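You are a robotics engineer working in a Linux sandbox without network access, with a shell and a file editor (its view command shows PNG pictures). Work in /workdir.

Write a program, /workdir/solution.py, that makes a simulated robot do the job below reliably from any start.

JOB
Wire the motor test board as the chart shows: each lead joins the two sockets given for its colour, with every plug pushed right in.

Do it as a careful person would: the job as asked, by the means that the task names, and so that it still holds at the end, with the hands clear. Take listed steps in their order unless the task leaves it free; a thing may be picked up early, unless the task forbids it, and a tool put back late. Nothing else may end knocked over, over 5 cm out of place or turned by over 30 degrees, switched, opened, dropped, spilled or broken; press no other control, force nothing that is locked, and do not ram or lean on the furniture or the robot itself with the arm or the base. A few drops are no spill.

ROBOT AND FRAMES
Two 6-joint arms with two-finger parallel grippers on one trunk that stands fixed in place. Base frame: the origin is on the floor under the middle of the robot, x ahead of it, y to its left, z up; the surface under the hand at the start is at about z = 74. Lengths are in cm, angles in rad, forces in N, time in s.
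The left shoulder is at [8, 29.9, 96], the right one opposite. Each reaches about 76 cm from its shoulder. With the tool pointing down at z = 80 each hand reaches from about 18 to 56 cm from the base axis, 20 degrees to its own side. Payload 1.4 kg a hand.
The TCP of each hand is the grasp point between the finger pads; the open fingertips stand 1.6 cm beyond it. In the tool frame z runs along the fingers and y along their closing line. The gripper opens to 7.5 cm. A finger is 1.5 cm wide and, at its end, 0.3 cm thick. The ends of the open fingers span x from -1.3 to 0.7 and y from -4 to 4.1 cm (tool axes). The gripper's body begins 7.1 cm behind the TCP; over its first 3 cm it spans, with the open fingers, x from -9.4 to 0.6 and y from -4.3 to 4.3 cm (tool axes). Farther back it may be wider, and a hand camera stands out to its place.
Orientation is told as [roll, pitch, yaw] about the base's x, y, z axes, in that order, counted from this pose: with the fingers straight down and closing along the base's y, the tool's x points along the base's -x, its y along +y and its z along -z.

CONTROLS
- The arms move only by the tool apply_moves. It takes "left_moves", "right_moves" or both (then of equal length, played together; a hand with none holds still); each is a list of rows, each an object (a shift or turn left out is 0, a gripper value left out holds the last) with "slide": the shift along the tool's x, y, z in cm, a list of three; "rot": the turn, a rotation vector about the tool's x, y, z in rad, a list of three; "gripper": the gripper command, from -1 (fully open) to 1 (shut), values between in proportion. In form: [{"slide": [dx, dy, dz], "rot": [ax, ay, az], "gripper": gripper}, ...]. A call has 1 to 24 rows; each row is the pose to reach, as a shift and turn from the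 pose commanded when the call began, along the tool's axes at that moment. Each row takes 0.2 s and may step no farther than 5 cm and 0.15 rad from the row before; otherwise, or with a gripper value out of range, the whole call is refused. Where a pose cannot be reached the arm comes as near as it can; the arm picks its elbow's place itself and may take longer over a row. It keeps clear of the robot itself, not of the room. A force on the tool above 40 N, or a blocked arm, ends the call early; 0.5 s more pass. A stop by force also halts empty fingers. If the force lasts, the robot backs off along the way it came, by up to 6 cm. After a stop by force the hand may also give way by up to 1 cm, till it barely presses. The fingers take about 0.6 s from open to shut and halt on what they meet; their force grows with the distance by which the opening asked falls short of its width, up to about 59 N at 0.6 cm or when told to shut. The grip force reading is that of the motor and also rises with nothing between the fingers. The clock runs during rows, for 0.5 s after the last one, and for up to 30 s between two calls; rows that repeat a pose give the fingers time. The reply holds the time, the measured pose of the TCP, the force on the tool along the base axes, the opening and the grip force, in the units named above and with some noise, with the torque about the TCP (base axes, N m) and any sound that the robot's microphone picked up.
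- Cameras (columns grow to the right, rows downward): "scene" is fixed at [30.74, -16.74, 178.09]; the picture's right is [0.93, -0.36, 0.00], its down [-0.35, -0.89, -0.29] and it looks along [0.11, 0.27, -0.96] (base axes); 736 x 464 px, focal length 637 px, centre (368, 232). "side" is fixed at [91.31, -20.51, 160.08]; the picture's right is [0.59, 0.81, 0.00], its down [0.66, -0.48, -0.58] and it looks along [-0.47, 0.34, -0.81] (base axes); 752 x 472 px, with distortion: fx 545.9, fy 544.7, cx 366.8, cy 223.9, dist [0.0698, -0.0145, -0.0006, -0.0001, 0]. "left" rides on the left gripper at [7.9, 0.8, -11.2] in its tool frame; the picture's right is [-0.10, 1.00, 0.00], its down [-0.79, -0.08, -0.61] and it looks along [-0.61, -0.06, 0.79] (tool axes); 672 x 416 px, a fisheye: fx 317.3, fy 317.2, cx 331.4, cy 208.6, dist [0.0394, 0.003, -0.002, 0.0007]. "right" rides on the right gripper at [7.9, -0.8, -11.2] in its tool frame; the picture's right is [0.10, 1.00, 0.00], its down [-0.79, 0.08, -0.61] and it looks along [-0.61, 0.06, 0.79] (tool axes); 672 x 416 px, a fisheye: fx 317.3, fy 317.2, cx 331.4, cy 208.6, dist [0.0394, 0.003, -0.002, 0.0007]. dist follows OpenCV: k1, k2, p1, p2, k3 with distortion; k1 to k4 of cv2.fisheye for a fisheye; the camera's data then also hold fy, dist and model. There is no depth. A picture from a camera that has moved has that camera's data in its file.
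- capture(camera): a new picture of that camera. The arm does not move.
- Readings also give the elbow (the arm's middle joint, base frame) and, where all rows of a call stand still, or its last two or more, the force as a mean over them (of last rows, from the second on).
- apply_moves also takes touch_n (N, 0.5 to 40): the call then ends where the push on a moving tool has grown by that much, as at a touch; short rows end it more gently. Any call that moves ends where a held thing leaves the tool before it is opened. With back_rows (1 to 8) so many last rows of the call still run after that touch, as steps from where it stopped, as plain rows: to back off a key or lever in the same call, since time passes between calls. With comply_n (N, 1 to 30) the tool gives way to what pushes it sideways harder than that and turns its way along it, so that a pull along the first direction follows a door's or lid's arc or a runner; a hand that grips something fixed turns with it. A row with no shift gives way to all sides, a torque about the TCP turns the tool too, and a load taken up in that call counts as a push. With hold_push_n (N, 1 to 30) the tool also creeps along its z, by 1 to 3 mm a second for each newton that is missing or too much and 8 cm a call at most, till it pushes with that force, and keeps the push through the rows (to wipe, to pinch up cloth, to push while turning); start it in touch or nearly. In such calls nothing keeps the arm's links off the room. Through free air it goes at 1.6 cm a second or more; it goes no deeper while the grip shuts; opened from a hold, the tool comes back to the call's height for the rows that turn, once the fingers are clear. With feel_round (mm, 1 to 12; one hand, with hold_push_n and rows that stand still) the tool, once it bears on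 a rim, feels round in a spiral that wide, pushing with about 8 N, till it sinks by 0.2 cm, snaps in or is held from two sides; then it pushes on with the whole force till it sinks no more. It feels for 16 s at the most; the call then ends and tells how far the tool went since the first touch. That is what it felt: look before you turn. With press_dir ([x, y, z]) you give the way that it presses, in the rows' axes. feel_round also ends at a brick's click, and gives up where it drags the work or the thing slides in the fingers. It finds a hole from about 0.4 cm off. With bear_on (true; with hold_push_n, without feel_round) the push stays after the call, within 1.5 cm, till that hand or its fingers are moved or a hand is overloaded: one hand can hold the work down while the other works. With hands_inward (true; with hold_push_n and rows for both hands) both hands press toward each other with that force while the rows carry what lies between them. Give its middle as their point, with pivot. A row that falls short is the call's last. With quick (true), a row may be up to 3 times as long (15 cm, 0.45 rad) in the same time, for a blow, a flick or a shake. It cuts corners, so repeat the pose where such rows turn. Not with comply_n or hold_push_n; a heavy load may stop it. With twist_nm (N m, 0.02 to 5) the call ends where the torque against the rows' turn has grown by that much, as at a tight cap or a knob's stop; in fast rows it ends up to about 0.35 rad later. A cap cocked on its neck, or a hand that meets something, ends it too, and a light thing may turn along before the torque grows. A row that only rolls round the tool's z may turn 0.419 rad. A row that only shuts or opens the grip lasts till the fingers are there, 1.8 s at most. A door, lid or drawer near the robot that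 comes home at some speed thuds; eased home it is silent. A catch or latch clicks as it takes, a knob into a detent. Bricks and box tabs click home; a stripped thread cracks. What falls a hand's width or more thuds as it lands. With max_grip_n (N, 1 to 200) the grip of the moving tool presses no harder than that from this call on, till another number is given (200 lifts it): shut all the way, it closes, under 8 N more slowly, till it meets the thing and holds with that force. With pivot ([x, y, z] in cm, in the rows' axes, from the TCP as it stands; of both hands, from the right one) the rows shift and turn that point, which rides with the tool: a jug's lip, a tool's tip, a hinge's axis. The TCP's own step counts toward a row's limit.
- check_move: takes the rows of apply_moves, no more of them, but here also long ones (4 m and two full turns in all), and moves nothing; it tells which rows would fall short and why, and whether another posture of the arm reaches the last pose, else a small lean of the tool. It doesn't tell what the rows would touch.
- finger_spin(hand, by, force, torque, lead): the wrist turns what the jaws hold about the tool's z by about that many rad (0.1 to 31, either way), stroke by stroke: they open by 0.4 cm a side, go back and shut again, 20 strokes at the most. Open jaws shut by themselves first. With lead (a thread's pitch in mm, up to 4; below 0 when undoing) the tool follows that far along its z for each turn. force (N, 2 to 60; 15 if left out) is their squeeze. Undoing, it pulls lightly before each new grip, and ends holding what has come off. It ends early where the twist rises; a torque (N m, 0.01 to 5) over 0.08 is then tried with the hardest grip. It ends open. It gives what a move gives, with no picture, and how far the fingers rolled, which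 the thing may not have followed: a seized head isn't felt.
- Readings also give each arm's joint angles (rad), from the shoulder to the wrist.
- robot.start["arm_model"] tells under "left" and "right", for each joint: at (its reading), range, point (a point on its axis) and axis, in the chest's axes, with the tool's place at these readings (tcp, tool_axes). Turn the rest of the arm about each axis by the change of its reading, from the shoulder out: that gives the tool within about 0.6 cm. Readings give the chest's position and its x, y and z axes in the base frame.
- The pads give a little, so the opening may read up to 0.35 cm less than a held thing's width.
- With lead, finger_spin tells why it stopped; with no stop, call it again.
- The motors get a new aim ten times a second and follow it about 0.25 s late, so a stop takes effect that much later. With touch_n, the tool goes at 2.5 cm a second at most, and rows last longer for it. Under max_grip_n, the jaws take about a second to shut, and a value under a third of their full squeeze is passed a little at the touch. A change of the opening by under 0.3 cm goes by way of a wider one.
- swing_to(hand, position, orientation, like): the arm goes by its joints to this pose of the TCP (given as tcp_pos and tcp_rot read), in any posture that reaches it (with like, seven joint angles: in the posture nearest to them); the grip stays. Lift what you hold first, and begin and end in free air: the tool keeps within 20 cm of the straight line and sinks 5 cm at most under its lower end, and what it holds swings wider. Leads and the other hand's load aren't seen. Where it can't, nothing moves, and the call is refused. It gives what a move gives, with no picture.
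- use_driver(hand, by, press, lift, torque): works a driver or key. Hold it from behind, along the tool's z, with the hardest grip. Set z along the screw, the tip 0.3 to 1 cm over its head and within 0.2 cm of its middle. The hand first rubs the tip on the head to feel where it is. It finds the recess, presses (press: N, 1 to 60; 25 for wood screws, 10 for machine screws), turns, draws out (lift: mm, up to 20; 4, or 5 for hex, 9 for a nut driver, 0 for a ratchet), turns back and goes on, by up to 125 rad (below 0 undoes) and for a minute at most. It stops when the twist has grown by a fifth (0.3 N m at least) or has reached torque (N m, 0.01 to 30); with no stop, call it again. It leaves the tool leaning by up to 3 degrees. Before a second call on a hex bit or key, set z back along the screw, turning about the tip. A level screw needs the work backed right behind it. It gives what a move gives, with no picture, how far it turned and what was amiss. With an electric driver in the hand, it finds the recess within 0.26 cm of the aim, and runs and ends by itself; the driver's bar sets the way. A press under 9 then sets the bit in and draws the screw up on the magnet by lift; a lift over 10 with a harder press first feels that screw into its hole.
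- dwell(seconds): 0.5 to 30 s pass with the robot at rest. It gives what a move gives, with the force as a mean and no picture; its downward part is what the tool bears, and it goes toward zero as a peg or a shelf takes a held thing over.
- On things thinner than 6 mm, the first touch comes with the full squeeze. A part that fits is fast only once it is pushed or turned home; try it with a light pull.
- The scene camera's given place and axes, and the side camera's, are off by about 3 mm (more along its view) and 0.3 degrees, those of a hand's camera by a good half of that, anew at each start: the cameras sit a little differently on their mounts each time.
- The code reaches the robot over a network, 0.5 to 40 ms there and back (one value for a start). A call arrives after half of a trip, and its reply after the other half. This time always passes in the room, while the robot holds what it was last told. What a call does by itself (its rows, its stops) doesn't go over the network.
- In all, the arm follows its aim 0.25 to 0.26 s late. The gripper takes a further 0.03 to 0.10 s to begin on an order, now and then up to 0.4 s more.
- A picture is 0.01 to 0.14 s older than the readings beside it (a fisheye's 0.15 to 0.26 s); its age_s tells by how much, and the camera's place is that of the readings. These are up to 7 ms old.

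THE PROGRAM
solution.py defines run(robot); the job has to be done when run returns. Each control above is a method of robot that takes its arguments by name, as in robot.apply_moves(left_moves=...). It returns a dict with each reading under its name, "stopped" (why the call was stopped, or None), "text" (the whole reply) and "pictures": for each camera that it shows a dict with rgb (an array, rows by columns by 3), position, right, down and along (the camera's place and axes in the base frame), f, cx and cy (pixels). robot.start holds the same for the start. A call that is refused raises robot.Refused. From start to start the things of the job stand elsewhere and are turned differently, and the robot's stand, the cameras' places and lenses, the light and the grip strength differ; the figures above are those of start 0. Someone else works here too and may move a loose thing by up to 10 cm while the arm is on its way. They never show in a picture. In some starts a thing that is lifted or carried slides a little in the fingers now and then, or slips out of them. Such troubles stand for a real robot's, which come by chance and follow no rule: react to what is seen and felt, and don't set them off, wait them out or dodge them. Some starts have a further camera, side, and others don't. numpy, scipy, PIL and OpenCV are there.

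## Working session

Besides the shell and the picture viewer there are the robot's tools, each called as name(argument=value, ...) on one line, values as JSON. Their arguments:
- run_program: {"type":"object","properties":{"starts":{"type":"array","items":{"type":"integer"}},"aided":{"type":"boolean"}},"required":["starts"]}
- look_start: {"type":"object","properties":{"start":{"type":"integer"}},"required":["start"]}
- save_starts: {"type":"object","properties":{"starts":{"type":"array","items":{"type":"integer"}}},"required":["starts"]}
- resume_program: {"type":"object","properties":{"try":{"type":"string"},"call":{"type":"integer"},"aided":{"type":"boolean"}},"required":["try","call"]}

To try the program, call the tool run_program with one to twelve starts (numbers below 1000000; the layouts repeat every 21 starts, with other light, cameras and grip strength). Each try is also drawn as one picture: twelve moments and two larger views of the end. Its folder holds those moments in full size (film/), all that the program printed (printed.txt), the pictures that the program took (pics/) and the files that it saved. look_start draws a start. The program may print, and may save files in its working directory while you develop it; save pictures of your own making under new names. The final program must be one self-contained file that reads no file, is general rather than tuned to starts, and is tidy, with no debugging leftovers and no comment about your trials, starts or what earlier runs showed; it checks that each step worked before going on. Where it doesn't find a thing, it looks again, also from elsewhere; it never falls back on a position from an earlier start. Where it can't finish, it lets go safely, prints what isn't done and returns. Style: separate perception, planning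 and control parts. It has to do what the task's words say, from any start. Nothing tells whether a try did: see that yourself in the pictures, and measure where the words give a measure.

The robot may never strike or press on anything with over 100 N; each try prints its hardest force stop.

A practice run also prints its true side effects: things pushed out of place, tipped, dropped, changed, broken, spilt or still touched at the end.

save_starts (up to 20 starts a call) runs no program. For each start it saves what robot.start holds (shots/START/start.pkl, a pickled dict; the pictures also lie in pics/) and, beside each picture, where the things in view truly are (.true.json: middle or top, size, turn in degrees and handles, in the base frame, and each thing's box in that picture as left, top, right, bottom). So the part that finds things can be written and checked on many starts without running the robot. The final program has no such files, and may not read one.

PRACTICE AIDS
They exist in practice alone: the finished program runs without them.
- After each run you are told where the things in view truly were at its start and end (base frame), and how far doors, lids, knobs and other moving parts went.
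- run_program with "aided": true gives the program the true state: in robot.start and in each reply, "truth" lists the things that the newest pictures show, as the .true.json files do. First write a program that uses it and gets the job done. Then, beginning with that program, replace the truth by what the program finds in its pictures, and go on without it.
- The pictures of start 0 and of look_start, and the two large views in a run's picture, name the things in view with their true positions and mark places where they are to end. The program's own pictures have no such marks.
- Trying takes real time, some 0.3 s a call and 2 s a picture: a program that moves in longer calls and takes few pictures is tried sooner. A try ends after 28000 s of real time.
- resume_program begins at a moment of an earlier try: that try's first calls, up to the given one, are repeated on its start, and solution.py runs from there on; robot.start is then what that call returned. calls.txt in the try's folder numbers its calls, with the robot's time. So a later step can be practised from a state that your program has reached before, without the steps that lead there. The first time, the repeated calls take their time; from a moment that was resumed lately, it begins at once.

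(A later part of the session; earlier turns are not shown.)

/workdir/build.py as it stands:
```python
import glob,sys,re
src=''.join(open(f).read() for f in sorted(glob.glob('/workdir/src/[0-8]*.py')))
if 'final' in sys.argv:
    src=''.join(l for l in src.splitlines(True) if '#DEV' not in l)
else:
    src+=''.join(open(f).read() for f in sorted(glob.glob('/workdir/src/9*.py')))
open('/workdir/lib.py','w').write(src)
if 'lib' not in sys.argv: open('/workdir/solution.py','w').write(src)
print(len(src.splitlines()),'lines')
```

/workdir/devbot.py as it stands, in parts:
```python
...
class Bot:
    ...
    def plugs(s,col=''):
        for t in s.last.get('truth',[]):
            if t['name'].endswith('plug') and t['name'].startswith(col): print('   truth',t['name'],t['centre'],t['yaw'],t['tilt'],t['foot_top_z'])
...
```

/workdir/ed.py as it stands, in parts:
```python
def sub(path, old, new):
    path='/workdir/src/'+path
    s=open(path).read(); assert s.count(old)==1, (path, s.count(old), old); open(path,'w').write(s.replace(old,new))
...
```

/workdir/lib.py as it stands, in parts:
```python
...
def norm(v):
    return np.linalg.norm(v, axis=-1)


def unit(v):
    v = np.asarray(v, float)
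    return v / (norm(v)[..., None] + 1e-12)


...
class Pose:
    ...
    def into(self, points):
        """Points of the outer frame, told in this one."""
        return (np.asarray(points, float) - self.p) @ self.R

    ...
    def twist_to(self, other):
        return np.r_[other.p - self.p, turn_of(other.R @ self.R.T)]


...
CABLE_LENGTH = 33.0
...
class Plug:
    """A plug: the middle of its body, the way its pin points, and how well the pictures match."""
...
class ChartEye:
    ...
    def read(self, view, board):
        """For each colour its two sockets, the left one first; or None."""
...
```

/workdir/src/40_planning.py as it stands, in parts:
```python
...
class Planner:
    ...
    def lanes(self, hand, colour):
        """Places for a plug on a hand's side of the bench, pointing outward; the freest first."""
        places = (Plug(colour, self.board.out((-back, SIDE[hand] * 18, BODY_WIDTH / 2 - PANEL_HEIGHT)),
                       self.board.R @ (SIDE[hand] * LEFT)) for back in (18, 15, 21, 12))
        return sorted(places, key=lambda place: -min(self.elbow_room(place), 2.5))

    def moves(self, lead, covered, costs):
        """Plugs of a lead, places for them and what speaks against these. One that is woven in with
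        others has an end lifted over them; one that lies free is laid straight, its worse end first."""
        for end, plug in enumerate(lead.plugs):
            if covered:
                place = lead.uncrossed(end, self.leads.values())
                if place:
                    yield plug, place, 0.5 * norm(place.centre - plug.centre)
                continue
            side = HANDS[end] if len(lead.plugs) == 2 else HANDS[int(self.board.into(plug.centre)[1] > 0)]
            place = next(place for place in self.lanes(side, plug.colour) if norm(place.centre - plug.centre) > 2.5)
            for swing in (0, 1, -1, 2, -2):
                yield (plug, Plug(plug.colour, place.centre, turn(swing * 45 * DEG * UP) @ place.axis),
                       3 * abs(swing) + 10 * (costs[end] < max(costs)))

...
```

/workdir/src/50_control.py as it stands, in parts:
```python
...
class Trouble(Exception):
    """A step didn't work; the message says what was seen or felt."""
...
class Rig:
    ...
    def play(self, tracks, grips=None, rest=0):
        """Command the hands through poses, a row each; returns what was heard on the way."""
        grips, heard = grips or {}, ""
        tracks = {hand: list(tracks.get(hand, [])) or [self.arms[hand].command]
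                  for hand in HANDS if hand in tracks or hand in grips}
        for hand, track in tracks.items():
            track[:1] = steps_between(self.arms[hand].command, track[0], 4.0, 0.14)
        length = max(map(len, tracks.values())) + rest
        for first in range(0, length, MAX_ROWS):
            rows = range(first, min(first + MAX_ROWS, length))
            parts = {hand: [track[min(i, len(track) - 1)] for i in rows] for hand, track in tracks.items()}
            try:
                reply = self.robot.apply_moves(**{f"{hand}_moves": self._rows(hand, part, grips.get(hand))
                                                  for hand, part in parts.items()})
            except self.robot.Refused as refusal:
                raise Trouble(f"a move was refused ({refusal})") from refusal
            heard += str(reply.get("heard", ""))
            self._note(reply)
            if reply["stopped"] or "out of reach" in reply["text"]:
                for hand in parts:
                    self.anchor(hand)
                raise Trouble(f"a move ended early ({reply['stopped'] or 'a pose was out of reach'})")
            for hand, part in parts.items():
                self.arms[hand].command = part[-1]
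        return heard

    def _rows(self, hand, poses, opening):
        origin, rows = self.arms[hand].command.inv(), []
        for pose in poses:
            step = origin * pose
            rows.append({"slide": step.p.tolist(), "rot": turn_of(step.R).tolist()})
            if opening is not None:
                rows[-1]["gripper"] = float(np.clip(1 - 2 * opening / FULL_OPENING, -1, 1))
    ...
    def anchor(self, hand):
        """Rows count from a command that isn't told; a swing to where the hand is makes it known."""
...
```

View /workdir/shots/8/pics/000_scene.png

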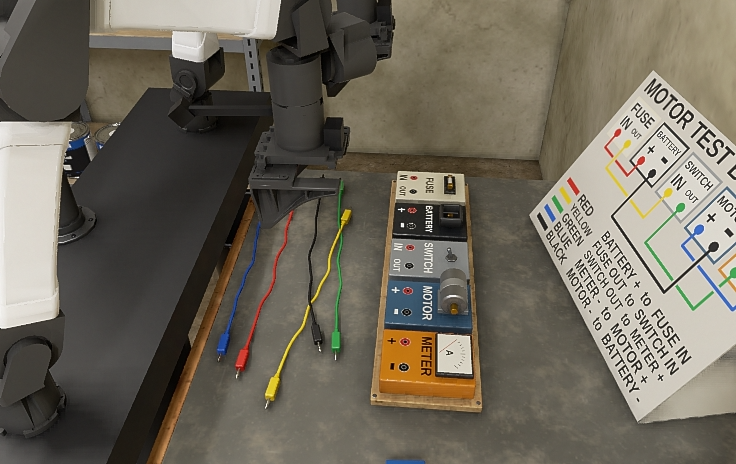

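```bash
cd /workdir; cat ed.py; python3 - <<'E'
from ed import *
sub('src/40_planning.py','''    def moves(self, lead, covered, costs):
        """Plugs of a lead, places for them and what speaks against these. One that is woven in with
        others has an end lifted over them; one that lies free is laid straight, its worse end first."""
''','''    def dragging(self, hand, other):
        """A place for a plug from which its cable draws the other one away from the robot."""
        lane = max(self.lanes(hand, other.colour)[:3], key=lambda place: place.centre[0])
        axis = unit((lane.centre - other.centre) * (1, 1, 0))
        places = (Plug(other.colour, other.centre + (CABLE_LENGTH + more) * axis, axis) for more in (17, 14, 11, 8))
        return next((place for place in places if abs(self.board.into(place.centre)[1]) < 26), lane)

    def moves(self, lead, covered, costs):
        """Plugs of a lead, places for them and what speaks against these. One that is woven in with
        others has an end lifted over them. One that lies free is laid straight, its worse end first, or
        dragged by the other end if that can't be taken."""
''')
sub('src/40_planning.py','''            place = next(place for place in self.lanes(side, plug.colour) if norm(place.centre - plug.centre) > 2.5)
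''','''            place = next(place for place in self.lanes(side, plug.colour) if norm(place.centre - plug.centre) > 2.5)
            if costs[end] < max(costs) == np.inf:
                place = self.dragging(side, lead.plugs[1 - end])
''')
sub('src/50_control.py','''            if reply["stopped"] or "out of reach" in reply["text"]:
                for hand in parts:
                    self.anchor(hand)
                raise Trouble(f"a move ended early ({reply['stopped'] or 'a pose was out of reach'})")
            for hand, part in parts.items():
                self.arms[hand].command = part[-1]
        return heard
''','''            for hand, part in parts.items():
                self.arms[hand].command = part[-1]
            if reply["stopped"] or "out of reach" in reply["text"]:
                lacks = [self.arms[hand].read.twist_to(self.arms[hand].command) for hand in parts]
                for hand in parts:
                    self.anchor(hand)
                if reply["stopped"] or any(norm(lack[:3]) > 1.2 or norm(lack[3:]) > 0.1 for lack in lacks):
                    raise Trouble(f"a move ended early ({reply['stopped'] or 'a pose was out of reach'})")
        return heard
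''')
E
python3 build.py; sed -i '/^CH=/,$d' /tmp/p2.py; python3 /tmp/p2.py; grep -h "   ! " runs/022*/notes.txt | cut -c1-330 | head -8
```

```text
def sub(path, old, new):
    path='/workdir/src/'+path
    s=open(path).read(); assert s.count(old)==1, (path, s.count(old), old); open(path,'w').write(s.replace(old,new))
def between(path, a, b, new):
    path='/workdir/src/'+path
    s=open(path).read(); i=s.index(a); j=s.index(b,i+1) if b else len(s); open(path,'w').write(s[:i]+new+s[j:])
2154 lines
Step(picks={'right': Plug(colour='blue', centre=array([ 19.584, -10.1  ,  74.6  ]), axis=array([ 0.04 , -0.999,  0.   ]), score=0.0)}, place=Plug(colour='blue', centre=array([ 26.5, -11.5,  74.6]), axis=array([ 0., -1.,  0.]), score=0.0)) 19.396082162857056
[ 30 -20  -8]
Step(picks={'right': Plug(colour='black', centre=array([ 28.273, -21.456,  74.621]), axis=array([-0.133, -0.991,  0.   ]), score=0.6201417902750259)}, place=Plug(colour='black', centre=array([ 32.3 , -20.27,  74.6 ]), axis=array([ 0.678, -0.735,  0.   ]), score=0.0)) 0.07933807373046875
[30  0  8]
red [Plug(colour='red', centre=array([34.339,  2.274, 74.6  ]), axis=array([0.366, 0.931, 0.   ]), score=0.0), None]
blue [Plug(colour='blue', centre=array([24.54 ,  5.754, 74.6  ]), axis=array([-0.338,  0.941,  0.   ]), score=0.0), None]
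black [None, Plug(colour='black', centre=array([ 32.3 , -20.27,  74.6 ]), axis=array([ 0.678, -0.735,  0.   ]), score=0.0)]
   ! 335 apply_moves None ["left hand out of reach, approached as far as the arm can: row 13 (row 13: the arm would meet the robot's body; short by 1.3 cm and 0.087 rad)"]
   ! 187 apply_moves None ["right hand out of reach, approached as far as the arm can: row 15 (row 15: the arm would meet the robot's body; short by 1.1 cm and 0.087 rad)"]
   ! 257 apply_moves None ['the left forearm leant on something, up to 6 N']
   ! 258 apply_moves None ['the left forearm leant on something, up to 7 N']
   ! 259 apply_moves None ['the left forearm leant on something, up to 6 N']
   ! 261 apply_moves None ["right hand out of reach, approached as far as the arm can: row 10 (row 10: the arm would meet the robot's body; short by 0.7 cm and 0.035 rad)"]
   ! 296 apply_moves None ["right hand out of reach, approached as far as the arm can: row 21 (row 21: the arm would meet the robot's body; short by 0.4 cm and 0.052 rad)"]
   ! 413 apply_moves None ["right hand out of reach, approached as far as the arm can: row 18 (row 18: the arm would meet the robot's body; short by 1.2 cm and 0.122 rad)"]Traceback (most recent call last):
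  File "<stdin>", line 2, in <module>
  File "/workdir/ed.py", line 3, in sub
    s=open(path).read(); assert s.count(old)==1, (path, s.count(old), old); open(path,'w').write(s.replace(old,new))
      ~~~~^^^^^^
FileNotFoundError: [Errno 2] No such file or directory: '/workdir/src/src/40_planning.py'
```

```bash
cd /workdir; grep "leant" runs/02*/notes.txt runs/01[6-9]*/notes.txt | cut -c1-200; python3 - <<'E'
from ed import *
sub('40_planning.py','''    def moves(self, lead, covered, costs):
        """Plugs of a lead, places for them and what speaks against these. One that is woven in with
        others has an end lifted over them; one that lies free is laid straight, its worse end first."""
''','''    def dragging(self, hand, other):
        """A place for a plug from which its cable draws the other one away from the robot."""
        lane = max(self.lanes(hand, other.colour), key=lambda place: min(place.centre[0], other.centre[0] + 12))
        axis = unit((lane.centre - other.centre) * (1, 1, 0))
        places = (Plug(other.colour, other.centre + (CABLE_LENGTH + more) * axis, axis) for more in (17, 14, 11, 8))
        return next((place for place in places if abs(self.board.into(place.centre)[1]) < 26), lane)

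    def moves(self, lead, covered, costs):
        """Plugs of a lead, places for them and what speaks against these. One that is woven in with
        others has an end lifted over them. One that lies free is laid straight, its worse end first, or
        dragged by the other end if that can't be taken."""
''')
sub('40_planning.py','''            place = next(place for place in self.lanes(side, plug.colour) if norm(place.centre - plug.centre) > 2.5)
''','''            place = next(place for place in self.lanes(side, plug.colour) if norm(place.centre - plug.centre) > 2.5)
            if costs[end] < max(costs) == np.inf:
                place = self.dragging(side, lead.plugs[1 - end])
''')
sub('50_control.py','''            if reply["stopped"] or "out of reach" in reply["text"]:
                for hand in parts:
                    self.anchor(hand)
                raise Trouble(f"a move ended early ({reply['stopped'] or 'a pose was out of reach'})")
            for hand, part in parts.items():
                self.arms[hand].command = part[-1]
        return heard
''','''            for hand, part in parts.items():
                self.arms[hand].command = part[-1]
            if reply["stopped"] or "out of reach" in reply["text"]:
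                lacks = [self.arms[hand].read.twist_to(self.arms[hand].command) for hand in parts]
                for hand in parts:
                    self.anchor(hand)
                if reply["stopped"] or any(norm(lack[:3]) > 1.2 or norm(lack[3:]) > 0.1 for lack in lacks):
                    raise Trouble(f"a move ended early ({reply['stopped'] or 'a pose was out of reach'})")
        return heard
''')
E
python3 build.py; python3 /tmp/p2.py | head -2
```

```text
runs/022_start55/notes.txt:   ! 257 apply_moves None ['the left forearm leant on something, up to 6 N']
runs/022_start55/notes.txt:   ! 258 apply_moves None ['the left forearm leant on something, up to 7 N']
runs/022_start55/notes.txt:   ! 259 apply_moves None ['the left forearm leant on something, up to 6 N']
2166 lines
Step(picks={'right': Plug(colour='blue', centre=array([ 19.584, -10.1  ,  74.6  ]), axis=array([ 0.04 , -0.999,  0.   ]), score=0.0)}, place=Plug(colour='blue', centre=array([ 34.527, -16.973,  74.6  ]), axis=array([ 0.347, -0.938,  0.   ]), score=0.0)) 17.303242444992065
[ 30 -20  -8]
```

run_program(starts=[76,71,74,75], aided=true)

```text
start 76: the program ran to its end; ended at 525 s after 363 calls; force stops 0; side effects: none; picture: runs/024_start76/film.png
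truly, at the start (base frame, cm): blue test lead middle [27.4, -12.1, 74.4]; blue plug middle [31.4, 6.5, 74.6], turned -56.0 degrees; blue plug middle [22.7, -30.4, 74.6], turned 164.0 degrees; red test lead middle [27.4, -15.3, 74.4]; red plug middle [22.9, 3.1, 74.6], turned 9.0 degrees; red plug middle [31.7, -33.8, 74.6], turned -166.0 degrees; black test lead middle [27.9, -3.5, 74.4]; black plug middle [27.5, 15.4, 74.6], turned -29.0 degrees; black plug middle [27.6, -22.3, 74.7], turned 83.0 degrees; yellow test lead middle [33.4, 0.9, 74.3]; yellow plug middle [33.6, 19.9, 74.6], turned 22.0 degrees; yellow plug middle [32.9, -18.1, 74.6], turned 165.0 degrees; green test lead middle [37.6, -3.7, 74.3]; green plug middle [37.1, 15.3, 74.6], turned -61.0 degrees; green plug middle [37.9, -22.7, 74.6], turned -91.0 degrees; bit carton middle [45.5, -40.0, 74.8], turned -86.0 degrees
truly, at the end (base frame, cm): blue test lead middle [46.0, -18.1, 88.9]; blue plug middle [44.5, -11.0, 79.1], turned 170.0 degrees; blue plug middle [44.5, -24.8, 79.1], turned 1.0 degrees; red test lead middle [45.7, 12.2, 89.3]; red plug middle [44.5, 17.8, 79.1], turned -180.0 degrees; red plug middle [44.5, 8.2, 79.1], turned 1.0 degrees; black test lead middle [45.0, -5.8, 88.5]; black plug middle [44.5, 4.0, 79.1], turned -180.0 degrees; black plug middle [44.5, -15.2, 79.1], turned 0.0 degrees; yellow test lead middle [45.9, 5.9, 88.9]; yellow plug middle [44.5, 13.6, 79.1], turned 180.0 degrees; yellow plug middle [44.5, -1.4, 79.1], turned 0.0 degrees; green test lead middle [46.0, -13.4, 88.8]; green plug middle [44.5, -5.6, 79.1], turned 180.0 degrees; green plug middle [44.5, -20.6, 79.1], turned 0.0 degrees; toggle switch middle [50.5, -3.5, 79.3], turned to -18.0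 degrees (shut -18.0, open 18.0)
truly, parts that move: toggle switch turns from -18 (shut) to 18 (open) degrees: -18 at the start, -18 to -18 on the way, -18 at the end; brown mailer left inner wall turns from 90 (shut) to 0 (open) degrees: 0 at the start, 0 to 0 on the way, 0 at the end
Chart: red joins FUSE IN and BATTERY +
Chart: yellow joins FUSE OUT and SWITCH IN
Chart: green joins SWITCH OUT and METER +
Chart: blue joins MOTOR + and METER -
Chart: black joins BATTERY - and MOTOR -
All five leads are wired.

start 71: the program ran to its end; ended at 716 s after 490 calls; force stops 0; side effects: none; picture: runs/024_start71/film.png
truly, at the start (base frame, cm): blue test lead middle [19.0, 8.5, 74.3]; blue plug middle [18.2, 27.5, 74.6], turned -86.0 degrees; blue plug middle [19.6, -10.5, 74.6], turned -146.0 degrees; red test lead middle [23.3, 5.9, 74.3]; red plug middle [23.7, 24.9, 74.6], turned -3.0 degrees; red plug middle [22.8, -13.0, 74.6], turned -164.0 degrees; black test lead middle [28.9, 10.9, 74.4]; black plug middle [27.5, 29.8, 74.6], turned 8.0 degrees; black plug middle [32.2, -7.7, 74.6], turned 108.0 degrees; yellow test lead middle [30.6, 1.4, 74.3]; yellow plug middle [33.3, 20.2, 74.6], turned 81.0 degrees; yellow plug middle [27.8, -17.3, 74.6], turned 147.0 degrees; green test lead middle [33.1, 10.1, 74.3]; green plug middle [31.0, 29.0, 74.6], turned 71.0 degrees; green plug middle [35.0, -8.8, 74.6], turned -42.0 degrees; toggle switch middle [50.5, 6.5, 79.3], turned to -18.0 degrees (shut -18.0, open 18.0)
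truly, at the end (base frame, cm): blue test lead middle [45.6, -8.1, 89.1]; blue plug middle [44.5, -1.0, 79.1], turned 179.0 degrees; blue plug middle [44.5, -14.8, 79.1], turned -1.0 degrees; red test lead middle [45.4, 22.8, 89.3]; red plug middle [44.5, 27.8, 79.1], turned 179.0 degrees; red plug middle [44.5, 18.2, 79.1], turned 10.0 degrees; black test lead middle [45.6, 3.9, 88.3]; black plug middle [44.5, 14.0, 79.1], turned 179.0 degrees; black plug middle [44.5, -5.2, 79.1], turned 1.0 degrees; yellow test lead middle [45.7, 15.9, 88.9]; yellow plug middle [44.5, 23.6, 79.1], turned 180.0 degrees; yellow plug middle [44.5, 8.6, 79.1], turned 0.0 degrees; green test lead middle [45.7, -3.3, 88.9]; green plug middle [44.5, 4.4, 79.1], turned 180.0 degrees; green plug middle [44.5, -10.6, 79.1], turned 0.0 degrees; toggle switch middle [50.5, 6.5, 79.3], turned to -18.0 degrees (shut -18.0, open 18.0)
truly, parts that move: toggle switch turns from -18 (shut) to 18 (open) degrees: -18 at the start, -18 to -18 on the way, -18 at the end; brown mailer left inner wall turns from 90 (shut) to 0 (open) degrees: 0 at the start, 0 to 0 on the way, 0 at the end
Chart: red joins FUSE IN and BATTERY +
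Chart: yellow joins FUSE OUT and SWITCH IN
Chart: green joins SWITCH OUT and METER +
Chart: blue joins MOTOR + and METER -
Chart: black joins BATTERY - and MOTOR -
The green plug didn't snap into METER +.
The green plug didn't snap into METER +.
The green plug didn't snap into METER +.
Setback: the green plug won't go into METER +
All five leads are wired.

start 74: the program ran to its end; ended at 535 s after 372 calls; force stops 0; side effects: none; picture: runs/024_start74/film.png
truly, at the start (base frame, cm): blue test lead middle [19.5, 3.6, 74.3]; blue plug middle [19.3, 22.6, 74.6], turned -161.0 degrees; blue plug middle [19.5, -15.4, 74.6], turned -117.0 degrees; red test lead middle [29.8, 2.7, 74.4]; red plug middle [21.5, 19.5, 74.6], turned 123.0 degrees; red plug middle [34.6, -15.6, 74.6], turned 13.0 degrees; black test lead middle [26.9, 14.4, 74.3]; black plug middle [24.7, 33.2, 74.6], turned 76.0 degrees; black plug middle [28.5, -4.6, 74.6], turned 95.0 degrees; yellow test lead middle [31.1, 4.8, 74.4]; yellow plug middle [30.7, 23.6, 74.6], turned 24.0 degrees; yellow plug middle [30.6, -14.1, 74.6], turned -176.0 degrees; green test lead middle [37.8, 13.9, 74.3]; green plug middle [38.0, 32.9, 74.6], turned -63.0 degrees; green plug middle [37.3, -5.1, 74.6], turned -93.0 degrees; toggle switch middle [50.5, 11.5, 79.3], turned to -18.0 degrees (shut -18.0, open 18.0)
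truly, at the end (base frame, cm): blue test lead middle [45.7, -3.1, 89.0]; blue plug middle [44.5, 4.0, 79.1], turned -180.0 degrees; blue plug middle [44.5, -9.8, 79.1], turned 0.0 degrees; red test lead middle [46.1, 27.9, 89.2]; red plug middle [44.5, 32.8, 79.1], turned 180.0 degrees; red plug middle [44.5, 23.2, 79.2], turned 21.0 degrees; black test lead middle [45.7, 9.3, 88.4]; black plug middle [44.5, 19.0, 79.1], turned 179.0 degrees; black plug middle [44.5, -0.2, 79.1], turned 1.0 degrees; yellow test lead middle [46.7, 20.9, 88.7]; yellow plug middle [44.5, 28.6, 79.1], turned 179.0 degrees; yellow plug middle [44.5, 13.6, 79.2], turned 1.0 degrees; green test lead middle [45.7, 1.1, 88.8]; green plug middle [44.5, 9.4, 79.1], turned 180.0 degrees; green plug middle [44.5, -5.6, 79.1], turned 0.0 degrees; toggle switch middle [50.5, 11.5, 79.3], turned to -18.0 degrees (shut -18.0, open 18.0)
truly, parts that move: toggle switch turns from -18 (shut) to 18 (open) degrees: -18 at the start, -18 to -18 on the way, -18 at the end; brown mailer left inner wall turns from 90 (shut) to 0 (open) degrees: 0 at the start, 0 to 0 on the way, 0 at the end
Chart: red joins FUSE IN and BATTERY +
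Chart: yellow joins FUSE OUT and SWITCH IN
Chart: green joins SWITCH OUT and METER +
Chart: blue joins MOTOR + and METER -
Chart: black joins BATTERY - and MOTOR -
All five leads are wired.

start 75: the program ran to its end; ended at 662 s after 458 calls; force stops 0; side effects: none; picture: runs/024_start75/film.png
truly, at the start (base frame, cm): blue test lead middle [22.5, 3.9, 74.3]; blue plug middle [21.9, 22.8, 74.6], turned 61.0 degrees; blue plug middle [22.6, -15.1, 74.6], turned 88.0 degrees; red test lead middle [20.8, 11.8, 74.3]; red plug middle [18.9, 30.7, 74.6], turned -80.0 degrees; red plug middle [23.7, -6.9, 74.6], turned 104.0 degrees; black test lead middle [28.6, 8.2, 74.3]; black plug middle [27.8, 27.2, 74.6], turned -60.0 degrees; black plug middle [29.2, -10.8, 74.6], turned -90.0 degrees; yellow test lead middle [32.9, 8.2, 74.3]; yellow plug middle [33.1, 27.2, 74.6], turned 18.0 degrees; yellow plug middle [32.4, -10.8, 74.6], turned 167.0 degrees; green test lead middle [36.2, 7.6, 74.3]; green plug middle [36.4, 26.6, 74.6], turned -63.0 degrees; green plug middle [35.9, -11.4, 74.6], turned -93.0 degrees; toggle switch middle [50.5, 11.5, 79.3], turned to -18.0 degrees (shut -18.0, open 18.0)
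truly, at the end (base frame, cm): blue test lead middle [45.8, -3.0, 89.1]; blue plug middle [44.5, 4.0, 79.1], turned 179.0 degrees; blue plug middle [44.5, -9.8, 79.1], turned 0.0 degrees; red test lead middle [45.9, 28.2, 89.3]; red plug middle [44.5, 32.8, 79.1], turned 178.0 degrees; red plug middle [44.5, 23.2, 79.1], turned 40.0 degrees; black test lead middle [45.4, 9.3, 88.4]; black plug middle [44.5, 19.0, 79.1], turned -180.0 degrees; black plug middle [44.5, -0.2, 79.1], turned 0.0 degrees; yellow test lead middle [46.5, 21.1, 88.7]; yellow plug middle [44.5, 28.6, 79.1], turned 179.0 degrees; yellow plug middle [44.5, 13.6, 79.1], turned 11.0 degrees; green test lead middle [45.9, 1.7, 88.9]; green plug middle [44.5, 9.4, 79.1], turned 179.0 degrees; green plug middle [44.5, -5.6, 79.1], turned -1.0 degrees; toggle switch middle [50.5, 11.5, 79.3], turned to -18.0 degrees (shut -18.0, open 18.0)
truly, parts that move: toggle switch turns from -18 (shut) to 18 (open) degrees: -18 at the start, -18 to -18 on the way, -18 at the end; brown mailer left inner wall turns from 90 (shut) to 0 (open) degrees: 0 at the start, 0 to 0 on the way, 0 at the end
Chart: red joins FUSE IN and BATTERY +
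Chart: yellow joins FUSE OUT and SWITCH IN
Chart: green joins SWITCH OUT and METER +
Chart: blue joins MOTOR + and METER -
Chart: black joins BATTERY - and MOTOR -
Setback: there is no free way for the hands
Setback: there is no free way for the hands
Setback: there is no free way for the hands
Setback: there is no free way for the hands
All five leads are wired.
```

```bash
cd /workdir; cat nt.sh pr.py; python3 pr.py 024; grep -n "   ! " runs/024*/notes.txt | cut -c1-260
```

```text
#!/bin/bash
# nt.sh run [pattern to drop]
grep -v "${2:- push \| tip \| found }" runs/$1*/notes.txt | cut -c1-${3:-190}
"press summary: per insertion"
import sys,glob,re
for d in sorted(glob.glob('/workdir/runs/'+sys.argv[1]+'*')):
    print(d.split('/')[-1]); cur=[]; tip=None; inh=None
    for l in open(d+'/notes.txt'):
        if ' inhand ' in l: inh=l
        if ' tip ' in l[:30]:
            if cur and not any('snap' in c for c in cur): print('   FAILED at',cur[0].split()[0],tip.strip()[:110]); cur=[]
            tip=l
        if ' push ' in l: cur.append(l)
        if 'SEAT' in l:
            F=[float(re.search(r'F=\[([^\]]*)\]',c).group(1).split()[2]) for c in cur]; t=re.search(r'truth=\(\[([^\]]*)\]',l); tt=re.search(r'truth=\(\[([^\]]*)\]',tip)
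            e=[round(float(a)-float(b),1) for a,b in zip(tt.group(1).split(','),t.group(1).split(','))] if t and tt else None
            print('  ',l.split()[0],l.split('SEAT')[1].strip()[:12].split('t')[0].ljust(10),'n',len(cur),'Fmax',max(F,default=0),'z',t and t.group(1).split(',')[2],'hover err',e, re.search(r's=(\S+)',inh).group(1),re.search(r'tilt=(\S+)',inh).group(1)); cur=[]
024_start71
   [48 3 black    n 9 Fmax 12.9 z  79.1 hover err [-0.1, 0.0, 1.9] 0.57 1.02
   [71 7 black    n 9 Fmax 12.2 z  79.1 hover err [0.0, 0.0, 1.9] 0.52 1.39
   [112 1 yellow   n 11 Fmax 23.0 z  79.1 hover err [-0.2, 0.1, 1.9] 0.57 0.5
   [139 4 yellow   n 10 Fmax 15.8 z  79.1 hover err [0.0, 0.0, 1.8] 0.47 3.15
   [181 5 green    n 10 Fmax 13.5 z  79.1 hover err [0.0, 0.0, 1.8] 0.57 0.78
   FAILED at [193 [192 t271 r415] tip 8 est=[-0.04  0.03  0.24] truth=([44.6, -10.5, 80.8], 0)
   FAILED at [212 [211 t291 r444] tip 8 est=[ 0.01 -0.01  0.26] truth=([44.7, -10.6, 80.8], 1)
   FAILED at [230 [229 t311 r473] tip 8 est=[ 0.05 -0.02  0.17] truth=([44.8, -10.6, 80.8], 0)
   [297 0 red      n 9 Fmax 11.7 z  79.1 hover err [-0.1, 0.0, 1.9] 0.56 0.4
   [323 2 red      n 11 Fmax 12.8 z  79.1 hover err [0.0, -0.1, 1.8] 0.47 0.75
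   [366 5 green    n 10 Fmax 13.3 z  79.1 hover err [-0.1, 0.1, 1.9] 0.56 1.14
   [392 8 green    n 11 Fmax 13.6 z  79.1 hover err [0.1, 0.0, 1.9] 0.52 1.24
   [455 6 blue     n 10 Fmax 16.8 z  79.1 hover err [-0.1, 0.0, 1.7] 0.56 1.62
   [487 9 blue     n 14 Fmax 18.6 z  79.1 hover err [-0.5, 0.0, 1.9] 0.49 1.98
024_start74
   [50 5 green    n 10 Fmax 14.4 z  79.1 hover err [0.0, 0.1, 1.8] 0.51 1.0
   [76 8 green    n 9 Fmax 12.5 z  79.1 hover err [0.2, 0.0, 1.7] 0.49 0.63
   [120 1 yellow   n 11 Fmax 16.8 z  79.1 hover err [-0.1, 0.1, 1.7] 0.4 0.69
   [146 4 yellow   n 11 Fmax 15.7 z  79.2 hover err [0.0, 0.0, 1.7] 0.48 2.88
   [188 0 red      n 9 Fmax 12.1 z  79.1 hover err [0.0, -0.1, 1.8] 0.51 0.4
   [212 2 red      n 10 Fmax 13.0 z  79.2 hover err [0.1, 0.1, 1.6] 0.48 1.76
   [255 3 black    n 10 Fmax 11.7 z  79.1 hover err [0.0, 0.1, 1.9] 0.54 1.08
   [281 7 black    n 12 Fmax 12.3 z  79.1 hover err [0.1, 0.0, 1.8] 0.51 0.43
   [344 6 blue     n 10 Fmax 13.2 z  79.1 hover err [-0.1, 0.0, 1.8] 0.48 0.96
   [369 9 blue     n 11 Fmax 17.8 z  79.1 hover err [-0.1, -0.1, 2.0] 0.48 0.38
024_start75
   [45 5 green    n 9 Fmax 11.9 z  79.1 hover err [0.0, 0.1, 1.8] 0.5 1.43
   [71 8 green    n 10 Fmax 12.0 z  79.1 hover err [0.1, 0.1, 1.7] 0.48 1.22
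   [114 1 yellow   n 9 Fmax 17.1 z  79.1 hover err [0.0, 0.1, 1.7] 0.49 0.34
   [138 4 yellow   n 11 Fmax 12.9 z  79.1 hover err [0.0, 0.0, 1.8] 0.44 1.07
   [181 3 black    n 10 Fmax 20.0 z  79.1 hover err [-0.1, 0.1, 1.7] 0.55 0.63
   [204 7 black    n 10 Fmax 12.9 z  79.1 hover err [0.1, 0.1, 1.8] 0.52 1.05
   [365 6 blue     n 11 Fmax 13.0 z  79.1 hover err [-0.2, 0.1, 1.8] 0.43 1.0
   [389 9 blue     n 10 Fmax 12.9 z  79.1 hover err [-0.1, -0.1, 1.8] 0.47 3.1
   [429 0 red      n 9 Fmax 12.3 z  79.1 hover err [-0.1, 0.0, 1.9] 0.51 0.6
   [455 2 red      n 11 Fmax 12.4 z  79.1 hover err [0.1, 0.1, 1.9] 0.48 1.16
024_start76
   [48 5 green    n 10 Fmax 12.9 z  79.1 hover err [0.0, 0.1, 2.0] 0.5 0.63
   [71 8 green    n 9 Fmax 18.2 z  79.1 hover err [0.0, 0.0, 1.8] 0.48 1.0
   [115 1 yellow   n 10 Fmax 13.9 z  79.1 hover err [0.0, 0.1, 1.9] 0.47 0.28
   [141 4 yellow   n 11 Fmax 14.2 z  79.1 hover err [0.1, 0.1, 1.8] 0.47 2.21
   [201 0 red      n 10 Fmax 18.5 z  79.1 hover err [0.0, 0.0, 1.9] 0.51 1.23
   [225 2 red      n 10 Fmax 13.8 z  79.1 hover err [0.1, 0.1, 1.8] 0.39 1.4
   [268 6 blue     n 10 Fmax 12.9 z  79.1 hover err [0.0, 0.0, 1.9] 0.52 1.59
   [294 9 blue     n 10 Fmax 19.6 z  79.1 hover err [-0.1, 0.0, 1.8] 0.47 0.39
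   [336 3 black    n 10 Fmax 12.4 z  79.1 hover err [0.0, 0.1, 1.9] 0.5 0.54
   [360 7 black    n 9 Fmax 14.8 z  79.1 hover err [0.0, -0.1, 1.7] 0.46 0.86
runs/024_start71/notes.txt:154:   ! 252 apply_moves None ['heard: pop']
```

```bash
cd /workdir; grep -v "found\|push\|close\|tip " runs/024_start75/notes.txt | cut -c1-220 | awk '/next/{n++} n>=4' | head -90
```

```text
[210 t304 r435] next picks={'left': 'red', 'right': 'red'} place=None
[212 t310 r440] look left NOFIX
[216 t316 r445] grasp grasp=[30 20  8] error=[ 0.05 -0.03  0.03 -0.   -0.    0.  ]
[217 t318 r446] held opening=1.11 centre=[-0.06  0.28  1.45] axis=[0.84 0.34 0.43]
[218 t319 r449] TROUBLE what=there is no free way for the hands
[218 t319 r449] checkpoint
[240 t345 r492] next picks={'left': 'red', 'right': 'red'} place=None
[242 t353 r498] look left NOFIX
[246 t360 r503] grasp grasp=[30  0 16] error=[ 0.06 -0.05  0.08  0.01  0.   -0.  ]
[247 t361 r504] held opening=1.11 centre=[-0.04  0.08  1.65] axis=[0.86 0.   0.51]
[248 t362 r506] TROUBLE what=there is no free way for the hands
[248 t362 r506] checkpoint
[258 t373 r523] next picks={'right': 'red'} place=(array([26.19, -5.86, 74.6 ]), array([-0., -1.,  0.]))
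[260 t380 r528] look right doubt=0.6 n=6 d=[ 0.12 -0.12 -0.02] a=[-0.41 -0.15 -0.53]
[262 t383 r530] grasp grasp=[ 30 -10  -8] error=[-0.01 -0.02 -0.01  0.   -0.    0.  ]
[263 t384 r531] held opening=1.12 centre=[-0.06 -0.17  1.3 ] axis=[ 0.86 -0.17  0.47]
[268 t390 r538] checkpoint
[274 t397 r550] next picks={'left': 'red', 'right': 'red'} place=None
[276 t403 r555] look left NOFIX
[280 t409 r560] grasp grasp=[30 10  8] error=[ 0.07  0.02  0.01 -0.01  0.    0.  ]
[281 t411 r561] held opening=1.09 centre=[-0.    0.07  1.44] axis=[0.86 0.17 0.47]
[282 t412 r563] TROUBLE what=there is no free way for the hands
[282 t412 r563] checkpoint
[292 t423 r578] next picks={'left': 'red', 'right': 'red'} place=None
[294 t429 r583] look left NOFIX
[298 t435 r587] grasp grasp=[30 10  8] error=[ 0.01 -0.01 -0.02 -0.    0.    0.01]
[299 t436 r588] held opening=1.1 centre=[0.03 0.22 1.41] axis=[0.87 0.18 0.47]
[300 t437 r590] TROUBLE what=there is no free way for the hands
[300 t437 r590] checkpoint
[310 t448 r605] next picks={'left': 'red'} place=(array([26.26, 30.14, 74.6 ]), array([0., 1., 0.]))
[312 t454 r609] look left NOFIX
[316 t460 r614] grasp grasp=[30  0 16] error=[ 0.   -0.03  0.07  0.01  0.    0.  ]
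[317 t461 r615] held opening=1.09 centre=[-0.02  0.1   1.65] axis=[0.86 0.01 0.5 ]
[322 t468 r622] checkpoint
[325 t472 r628] look right doubt=1.2 n=13 d=[ 0.28  0.03 -0.29] a=[ 0.14 -0.28  0.23]
[328 t475 r635] next picks={'left': 'blue', 'right': 'blue'} place=None
[332 t484 r642] grasp grasp=[30  0  0] error=[ 0.    0.01  0.03  0.   -0.    0.  ]
[333 t485 r643] held opening=1.1 centre=[0.13 0.01 1.33] axis=[ 0.86 -0.    0.5 ]
[336 t490 r651] look right doubt=1.2 n=7 d=[ 0.26 -0.19 -0.04] a=[-0.15 -0.09 -0.09]
[339 t494 r654] grasp grasp=[30  0  0] error=[-0.02 -0.    0.04  0.01  0.    0.01]
[340 t495 r655] held opening=1.09 centre=[ 0.03 -0.03  1.33] axis=[0.87 0.   0.5 ]
[344 t501 r667] look right doubt=1.2 n=15 d=[ 0.21 -0.02  0.52] a=[ 0.32  0.48 -0.27]
[344 t501 r668] inhand left s=0.43 parts=[0.48 0.43] dtip=[-0.04 -0.1   0.02] tip=[ 2.77 -0.1   2.92] pitch=30.08 tilt=1.0 truth=(array([-0.19,  0.56, -0.06]), 2)
[365 t528 r711] SEAT 6 blue truth=([44.5, 4.0, 79.1], 0)
[368 t538 r724] look left doubt=1.2 n=7 d=[-0.08 -0.08 -0.07] a=[ 0.13 -0.09  0.08]
[369 t538 r726] inhand right s=0.47 parts=[0.66 0.47] dtip=[ 0.05 -0.06 -0.08] tip=[ 2.77 -0.06  2.79] pitch=27.03 tilt=3.1 truth=(array([-0.31,  0.59, -0.02]), 3)
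[372 t543 r734] look right doubt=1.2 n=8 d=[0.21 0.14 0.12] a=[ 0.24 -0.46  0.31]
[374 t544 r737] look right NOFIX
[389 t564 r756] SEAT 9 blue truth=([44.5, -9.8, 79.1], 1)
[389 t564 r756] checkpoint
[391 t568 r760] look left doubt=1.2 n=9 d=[-0.04 -0.03 -0.07] a=[ 0.09 -0.25 -0.  ]
[395 t571 r767] next picks={'left': 'red', 'right': 'red'} place=None
[399 t580 r772] grasp grasp=[30  0  0] error=[-0.09  0.    0.03  0.01  0.   -0.  ]
[400 t581 r773] held opening=1.08 centre=[0.02 0.11 1.38] axis=[ 0.86 -0.    0.5 ]
[403 t586 r782] look right doubt=1.2 n=9 d=[ 0.05 -0.07  0.  ] a=[-0.41 -0.21 -0.7 ]
[405 t589 r784] grasp grasp=[30  0  0] error=[ 0.03 -0.    0.13 -0.   -0.    0.01]
[406 t590 r785] held opening=1.09 centre=[ 0.03 -0.02  1.44] axis=[0.86 0.01 0.5 ]
[410 t595 r797] look right doubt=1.2 n=9 d=[-0.05 -0.25  0.18] a=[-0.12 -0.1   0.19]
[410 t595 r797] inhand left s=0.51 parts=[0.51 0.6 ] dtip=[ 0.08 -0.09  0.03] tip=[ 2.78 -0.09  2.97] pitch=30.85 tilt=0.6 truth=(array([-0.24,  0.58,  0.01]), 1)
[415 t601 r811] look left doubt=1.2 n=9 d=[ 0.1  -0.07 -0.02] a=[-0.07 -0.04 -0.39]
[429 t620 r857] SEAT 0 red truth=([44.5, 32.8, 79.1], 1)
[433 t628 r872] inhand right s=0.48 parts=[0.52 0.48] dtip=[ 0.05 -0.11  0.1 ] tip=[ 2.76 -0.11  3.1 ] pitch=31.71 tilt=1.16 truth=(array([-0.26,  0.54, -0.06]), 1)
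[436 t634 r883] look right doubt=1.2 n=9 d=[ 0.04 -0.11  0.11] a=[ 0.13 -0.17  0.1 ]
[439 t636 r889] look right doubt=1.2 n=8 d=[ 0.08  0.01 -0.01] a=[-0.19  0.36  0.09]
[455 t658 r917] SEAT 2 red truth=([44.5, 23.2, 79.1], 1)
[455 t658 r917] checkpoint
[458 t662 r922] end
```

```bash
cd /workdir; awk '/SEAT 5 green/{n++} n==1' runs/024_start71/notes.txt | cut -c1-200 | head -75
```

```text
[181 t254 r389] SEAT 5 green truth=([44.5, 4.4, 79.1], 0)
[184 t263 r401] look left doubt=1.2 n=9 d=[-0.11 -0.15  0.04] a=[0.38 0.05 0.21]
[185 t263 r403] inhand right s=0.45 parts=[0.73 0.45] dtip=[-0.    0.04 -0.02] tip=[2.71 0.04 2.89] pitch=29.86 tilt=0.75 truth=(array([ 0.39, -0.46,  0.1 ]), 1)
[191 t270 r413] look right doubt=1.2 n=9 d=[-0.05  0.05  0.02] a=[-0.   -0.12  0.2 ]
[191 t270 r413] tip 8 est=[0.01 0.05 0.72] truth=([44.6, -10.5, 81.3], 0)
[192 t271 r415] tip 8 est=[-0.04  0.03  0.24] truth=([44.6, -10.5, 80.8], 0)
[193 t272 r416] push F=[-9.  -0.7 11.1] felt=[-9.8 -1.  11.1] tip=[ 0.13 -0.06 -0.03] rot=[-0.3 -0.8  0.1] heard= truth=([44.6, -10.6, 80.6], 1)
[196 t275 r419] push F=[-1.9 -0.2  4. ] felt=[-2.4 -0.7  4. ] tip=[ 0.08 -0.02  0.06] rot=[-0.7 -1.3  0.4] heard= truth=([44.6, -10.6, 80.6], 1)
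[196 t275 r419] push F=[-1.9 -0.2  4. ] felt=[-2.4 -0.7  4. ] tip=[ 0.08 -0.02  0.06] rot=[ 0.  -0.2 -0.1] heard= truth=([44.6, -10.6, 80.6], 1)
[197 t277 r420] push F=[-0.4  0.9 -1.2] felt=[ 0.1  0.6 -1.2] tip=[-0.16 -0.14  0.07] rot=[-0.4  1.   0.1] heard= truth=([44.5, -10.7, 80.6], 1)
[198 t278 r422] push F=[ 1.4  1.4 -1.4] felt=[ 0.4  1.  -1.4] tip=[-0.11 -0.03  0.45] rot=[0.2 0.3 0.3] heard= truth=([44.5, -10.7, 81.0], 1)
[203 t282 r431] inhand right s=0.46 parts=[0.72 0.46] dtip=[ 0.02  0.04 -0.01] tip=[2.73 0.09 2.88] pitch=30.03 tilt=0.35 truth=(array([ 0.4 , -0.44,  0.14]), 0)
[209 t289 r442] look right doubt=1.2 n=8 d=[ 0.04 -0.04  0.03] a=[ 0.03 -0.15  0.05]
[209 t289 r442] tip 8 est=[ 0.06 -0.04  0.67] truth=([44.7, -10.6, 81.2], 1)
[211 t291 r444] tip 8 est=[ 0.01 -0.01  0.26] truth=([44.7, -10.6, 80.8], 1)
[212 t292 r445] push F=[-9.7 -1.3 12.4] felt=[-10.6  -1.8  12.4] tip=[ 0.17 -0.16  0.01] rot=[-0.6 -0.6 -0.4] heard= truth=([44.7, -10.6, 80.6], 1)
[215 t296 r448] push F=[-3.7 -1.1  3.8] felt=[-3.4 -0.4  3.8] tip=[ 0.09 -0.07  0.06] rot=[-0.7 -1.  -0.3] heard= truth=([44.6, -10.6, 80.6], 1)
[215 t296 r448] push F=[-3.7 -1.1  3.8] felt=[-3.4 -0.4  3.8] tip=[ 0.09 -0.07  0.06] rot=[-0.  -0.1 -0. ] heard= truth=([44.6, -10.6, 80.6], 1)
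[216 t297 r450] push F=[ 0.4  0.6 -0.8] felt=[ 0.9  1.1 -0.8] tip=[-0.08 -0.05  0.1 ] rot=[-0.5  0.8  0.7] heard= truth=([44.5, -10.6, 80.6], 2)
[217 t298 r451] push F=[ 0.3 -0.  -1.3] felt=[ 0.6  0.1 -1.3] tip=[0.1  0.11 0.73] rot=[ 0.4 -0.1  0.3] heard= truth=([44.7, -10.5, 81.2], 1)
[222 t303 r461] inhand right s=0.45 parts=[0.72 0.45] dtip=[ 0.1  -0.04  0.03] tip=[2.83 0.04 2.91] pitch=29.36 tilt=0.78 truth=(array([ 0.33, -0.52,  0.03]), 1)
[227 t309 r470] look right doubt=1.2 n=8 d=[-0.1   0.03  0.05] a=[-0.11  0.03 -0.66]
[227 t309 r470] tip 8 est=[-0.06  0.05  0.82] truth=([44.7, -10.5, 81.4], 0)
[229 t311 r473] tip 8 est=[ 0.05 -0.02  0.17] truth=([44.8, -10.6, 80.8], 0)
[230 t312 r475] push F=[-1.5 -0.4  3. ] felt=[-1.7 -0.5  3. ] tip=[0.35 0.08 0.05] rot=[ 0.3 -0.7 -0.1] heard= truth=([45.0, -10.5, 80.7], 1)
[231 t318 r482] push F=[1.7 0.2 0.5] felt=[ 0.7 -0.2  0.5] tip=[0.62 0.18 0.1 ] rot=[ 0.6 -1.4 -0.1] heard= truth=([45.4, -10.7, 80.7], 1)
[232 t319 r483] push F=[-1.6 -0.8  3.3] felt=[-1.9 -0.2  3.3] tip=[0.66 0.14 0.08] rot=[ 0.2 -1.1 -0.3] heard= truth=([45.4, -10.6, 80.7], 1)
[233 t324 r490] push F=[2.3 0.1 0.4] felt=[ 1.7 -0.5  0.4] tip=[0.86 0.13 0.11] rot=[ 0.3 -1.5 -0.6] heard= truth=([45.6, -10.7, 80.7], 1)
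[234 t325 r491] push F=[-1.4 -0.3  2.7] felt=[-0.9 -0.5  2.7] tip=[ 0.95 -0.07  0.08] rot=[ 0.1 -1.1 -0.7] heard= truth=([45.6, -10.7, 80.7], 1)
[235 t327 r492] push F=[-2.3  0.5  5.3] felt=[-1.5 -0.5  5.3] tip=[ 1.03 -0.09  0.08] rot=[ 0.1 -1.  -0.5] heard= truth=([45.6, -10.7, 80.7], 1)
[236 t328 r493] push F=[-7.  -0.9 14.3] felt=[-7.  -1.1 14.3] tip=[ 1.12 -0.07  0.09] rot=[-0.2 -1.  -0.5] heard= truth=([45.6, -10.7, 80.7], 1)
[238 t331 r496] push F=[-1.   0.6  3.1] felt=[-1.2  0.   3.1] tip=[ 1.09 -0.1   0.1 ] rot=[-0.4 -0.7 -0.3] heard= truth=([45.7, -10.7, 80.7], 1)
[238 t331 r496] push F=[-1.   0.6  3.1] felt=[-1.2  0.   3.1] tip=[ 1.09 -0.1   0.1 ] rot=[ 0.1 -0.2 -0. ] heard= truth=([45.7, -10.7, 80.7], 1)
[239 t332 r497] push F=[-0.4 -0.1  0.1] felt=[0.2 0.3 0.1] tip=[ 0.77 -0.22  0.06] rot=[-0.6  0.7  0.2] heard= truth=([45.5, -10.8, 80.7], 1)
[240 t333 r499] push F=[ 0.5  0.6 -0.4] felt=[ 0.3  0.  -0.4] tip=[ 0.97 -0.13  0.64] rot=[ 0.2 -0.1  0.2] heard= truth=([45.7, -10.7, 81.3], 1)
[241 t334 r500] TROUBLE what=the green plug won't go into METER +
[241 t334 r500] checkpoint
[248 t346 r520] held opening=1.1 centre=[0.23 0.04 1.38] axis=[0.87 0.01 0.5 ]
[248 t346 r520] push F=[-0.2  0.2  0.3] felt=[0.3 0.1 0.3] tip=[ 0.02 -0.06 -1.58] rot=[-0.  -0.1  0. ] heard= truth=([44.5, 4.4, 79.1], 0)
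[249 t347 r522] push F=[ 3.1 -2.2 -5.9] felt=[ 2.9 -0.8 -5.9] tip=[-0.12 -0.17 -1.57] rot=[-0.1  0.4 -0.5] heard= truth=([44.5, 4.4, 79.1], 0)
[250 t348 r525] push F=[ 2.4 -0.4 -8.4] felt=[ 1.9 -0.5 -8.4] tip=[-0.26 -0.25 -1.33] rot=[-0.5  0.6 -0.6] heard= truth=([44.5, 4.4, 79.4], 0)
[251 t350 r527] push F=[-5.6  2.5 -3.1] felt=[-5.4  1.4 -3.1] tip=[-0.19  0.13 -0.72] rot=[0.8 0.  0.2] heard= truth=([44.5, 4.4, 80.2], 1)
   ! 252 apply_moves None ['heard: pop']
[252 t351 r529] push F=[ 1.  -1.3 -0.6] felt=[-0.  -0.  -0.6] tip=[ 1.13 -0.46  1.18] rot=[-1.8 -4.   1.4] heard= truth=([45.4, 4.0, 81.9], 4)
[264 t370 r557] found red [24.1 24.2 74.7]h89 s0.86 e[ 0.4 -0.3  0.1] | [ 23.2 -13.1  74.6]h-91 s0.72 e[ 0.4 -0.5  0. ]
[264 t370 r558] found green [30.  25.  74.7]h89 s0.84 e[ 0.4 -0.4  0.1] | [ 27.  -12.   74.6]h-89 s0.84 e[ 0.4 -0.5  0. ]
[264 t370 r559] found blue [18.6 26.7 74.6]h92 s0.81 e[ 0.4 -0.4  0. ] | [ 19.9 -10.6  74.6]h-88 s0.64 e[ 0.4 -0.5  0. ]
[264 t370 r559] next picks={'left': 'red', 'right': 'red'} place=None
[266 t377 r564] close red [24.  24.1 74.6]h89 s0.91 e[ 0.3 -0.4  0. ]
[269 t381 r566] grasp grasp=[30  0  0] error=[ 0.02 -0.01 -0.05  0.   -0.   -0.01]
[270 t382 r567] held opening=1.1 centre=[0.13 0.01 1.3 ] axis=[ 0.86 -0.01  0.5 ]
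[273 t387 r575] close red [ 23.2 -13.5  74.7]h-91 s0.92 e[ 0.4 -0.5  0.1]
[275 t390 r577] grasp grasp=[30  0  0] error=[-0.03  0.    0.09  0.    0.    0.  ]
[276 t391 r579] held opening=1.06 centre=[ 0.04 -0.04  1.4 ] axis=[0.87 0.   0.5 ]
[280 t397 r592] look right doubt=1.2 n=9 d=[-0.05 -0.03 -0.01] a=[-0.08 -0.19  0.03]
[280 t397 r592] inhand left s=0.56 parts=[0.56 0.7 ] dtip=[-0.01  0.09 -0.02] tip=[2.8  0.09 2.83] pitch=30.27 tilt=0.4 truth=(array([ 0.47, -0.44, -0.06]), 1)
[285 t403 r603] tip 0 est=[ 0.12 -0.05  0.9 ] truth=([44.5, 27.8, 81.6], 0)
[286 t404 r605] tip 0 est=[-0.01 -0.04  0.24] truth=([44.4, 27.8, 81.0], 0)
[287 t405 r608] push F=[-0.8  0.   1.2] felt=[-0.5  0.   1.2] tip=[ 0.07 -0.05 -0.28] rot=[-0.  -0.3  0. ] heard= truth=([44.5, 27.8, 80.4], 0)
[288 t406 r610] push F=[-0.5  0.   1.9] felt=[-0.1  0.8  1.9] tip=[ 0.14  0.02 -0.39] rot=[ 0.  -0.3  0.1] heard= truth=([44.5, 27.8, 80.3], 0)
[289 t408 r611] push F=[-1.1 -0.8  3.1] felt=[-0.2 -0.1  3.1] tip=[ 0.15  0.05 -0.56] rot=[ 0.1 -0.2  0. ] heard= truth=([44.5, 27.8, 80.1], 0)
[290 t409 r613] push F=[-0.3 -0.7  3.7] felt=[ 0.  -0.4  3.7] tip=[ 0.18  0.05 -0.86] rot=[ 0.  -0.1  0.1] heard= truth=([44.5, 27.8, 79.8], 0)
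[291 t410 r615] push F=[-1.2 -0.   6.5] felt=[-1.1 -0.3  6.5] tip=[ 0.23 -0.03 -1.  ] rot=[-0.1 -0.4 -0.1] heard= truth=([44.5, 27.8, 79.6], 0)
[292 t411 r617] push F=[-3.4 -0.3  9.8] felt=[-2.1 -0.1  9.8] tip=[ 0.3   0.   -1.03] rot=[-0.1 -0.3 -0.1] heard= truth=([44.5, 27.8, 79.5], 1)
[293 t413 r619] push F=[ 1.7 -0.5  7.2] felt=[3.  0.1 7.2] tip=[ 0.34 -0.01 -1.23] rot=[-0.1 -0.1 -0.2] heard= truth=([44.5, 27.8, 79.3], 1)
[294 t414 r621] push F=[-3.2  0.1 11.7] felt=[-1.4  0.2 11.7] tip=[ 0.39  0.06 -1.42] rot=[-0.  -0.3 -0.2] heard=snap truth=([44.5, 27.8, 79.1], 1)
[295 t416 r624] push F=[-2.3  0.2  2.6] felt=[-0.6  0.5  2.6] tip=[ 0.11 -0.04 -1.57] rot=[ 0.   0.4 -0.2] heard=snap truth=([44.5, 27.8, 79.1], 1)
[297 t419 r628] SEAT 0 red truth=([44.5, 27.8, 79.1], 0)
[301 t427 r643] inhand right s=0.47 parts=[0.69 0.47] dtip=[-0.05  0.06 -0.05] tip=[2.68 0.06 2.89] pitch=29.81 tilt=0.75 truth=(array([ 0.39, -0.45, -0.  ]), 1)
[307 t434 r654] tip 2 est=[0.07 0.12 0.7 ] truth=([44.6, 18.3, 81.4], 1)
[308 t436 r655] tip 2 est=[-0.08 -0.02  0.2 ] truth=([44.5, 18.1, 80.9], 1)
[309 t437 r657] push F=[-1.  -2.4  0.9] felt=[-0.5 -1.2  0.9] tip=[ 0.02 -0.05 -0.29] rot=[-0.  -0.1 -0.1] heard= truth=([44.5, 18.2, 80.4], 1)
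[310 t438 r658] push F=[-0.6 -2.1  1.9] felt=[-0.1 -0.2  1.9] tip=[ 0.03  0.02 -0.46] rot=[ 0.2 -0.3  0.1] heard= truth=([44.5, 18.2, 80.2], 1)
[311 t440 r659] push F=[-0.8 -0.7  3.5] felt=[-0.8 -0.2  3.5] tip=[ 0.06 -0.   -0.54] rot=[-0.1 -0.3  0.1] heard= truth=([44.5, 18.2, 80.2], 1)
[312 t441 r661] push F=[ 0.4 -0.2  3.1] felt=[1.5 0.4 3.1] tip=[ 0.09  0.06 -0.8 ] rot=[-0.1 -0.1 -0.1] heard= truth=([44.5, 18.2, 79.9], 1)
```

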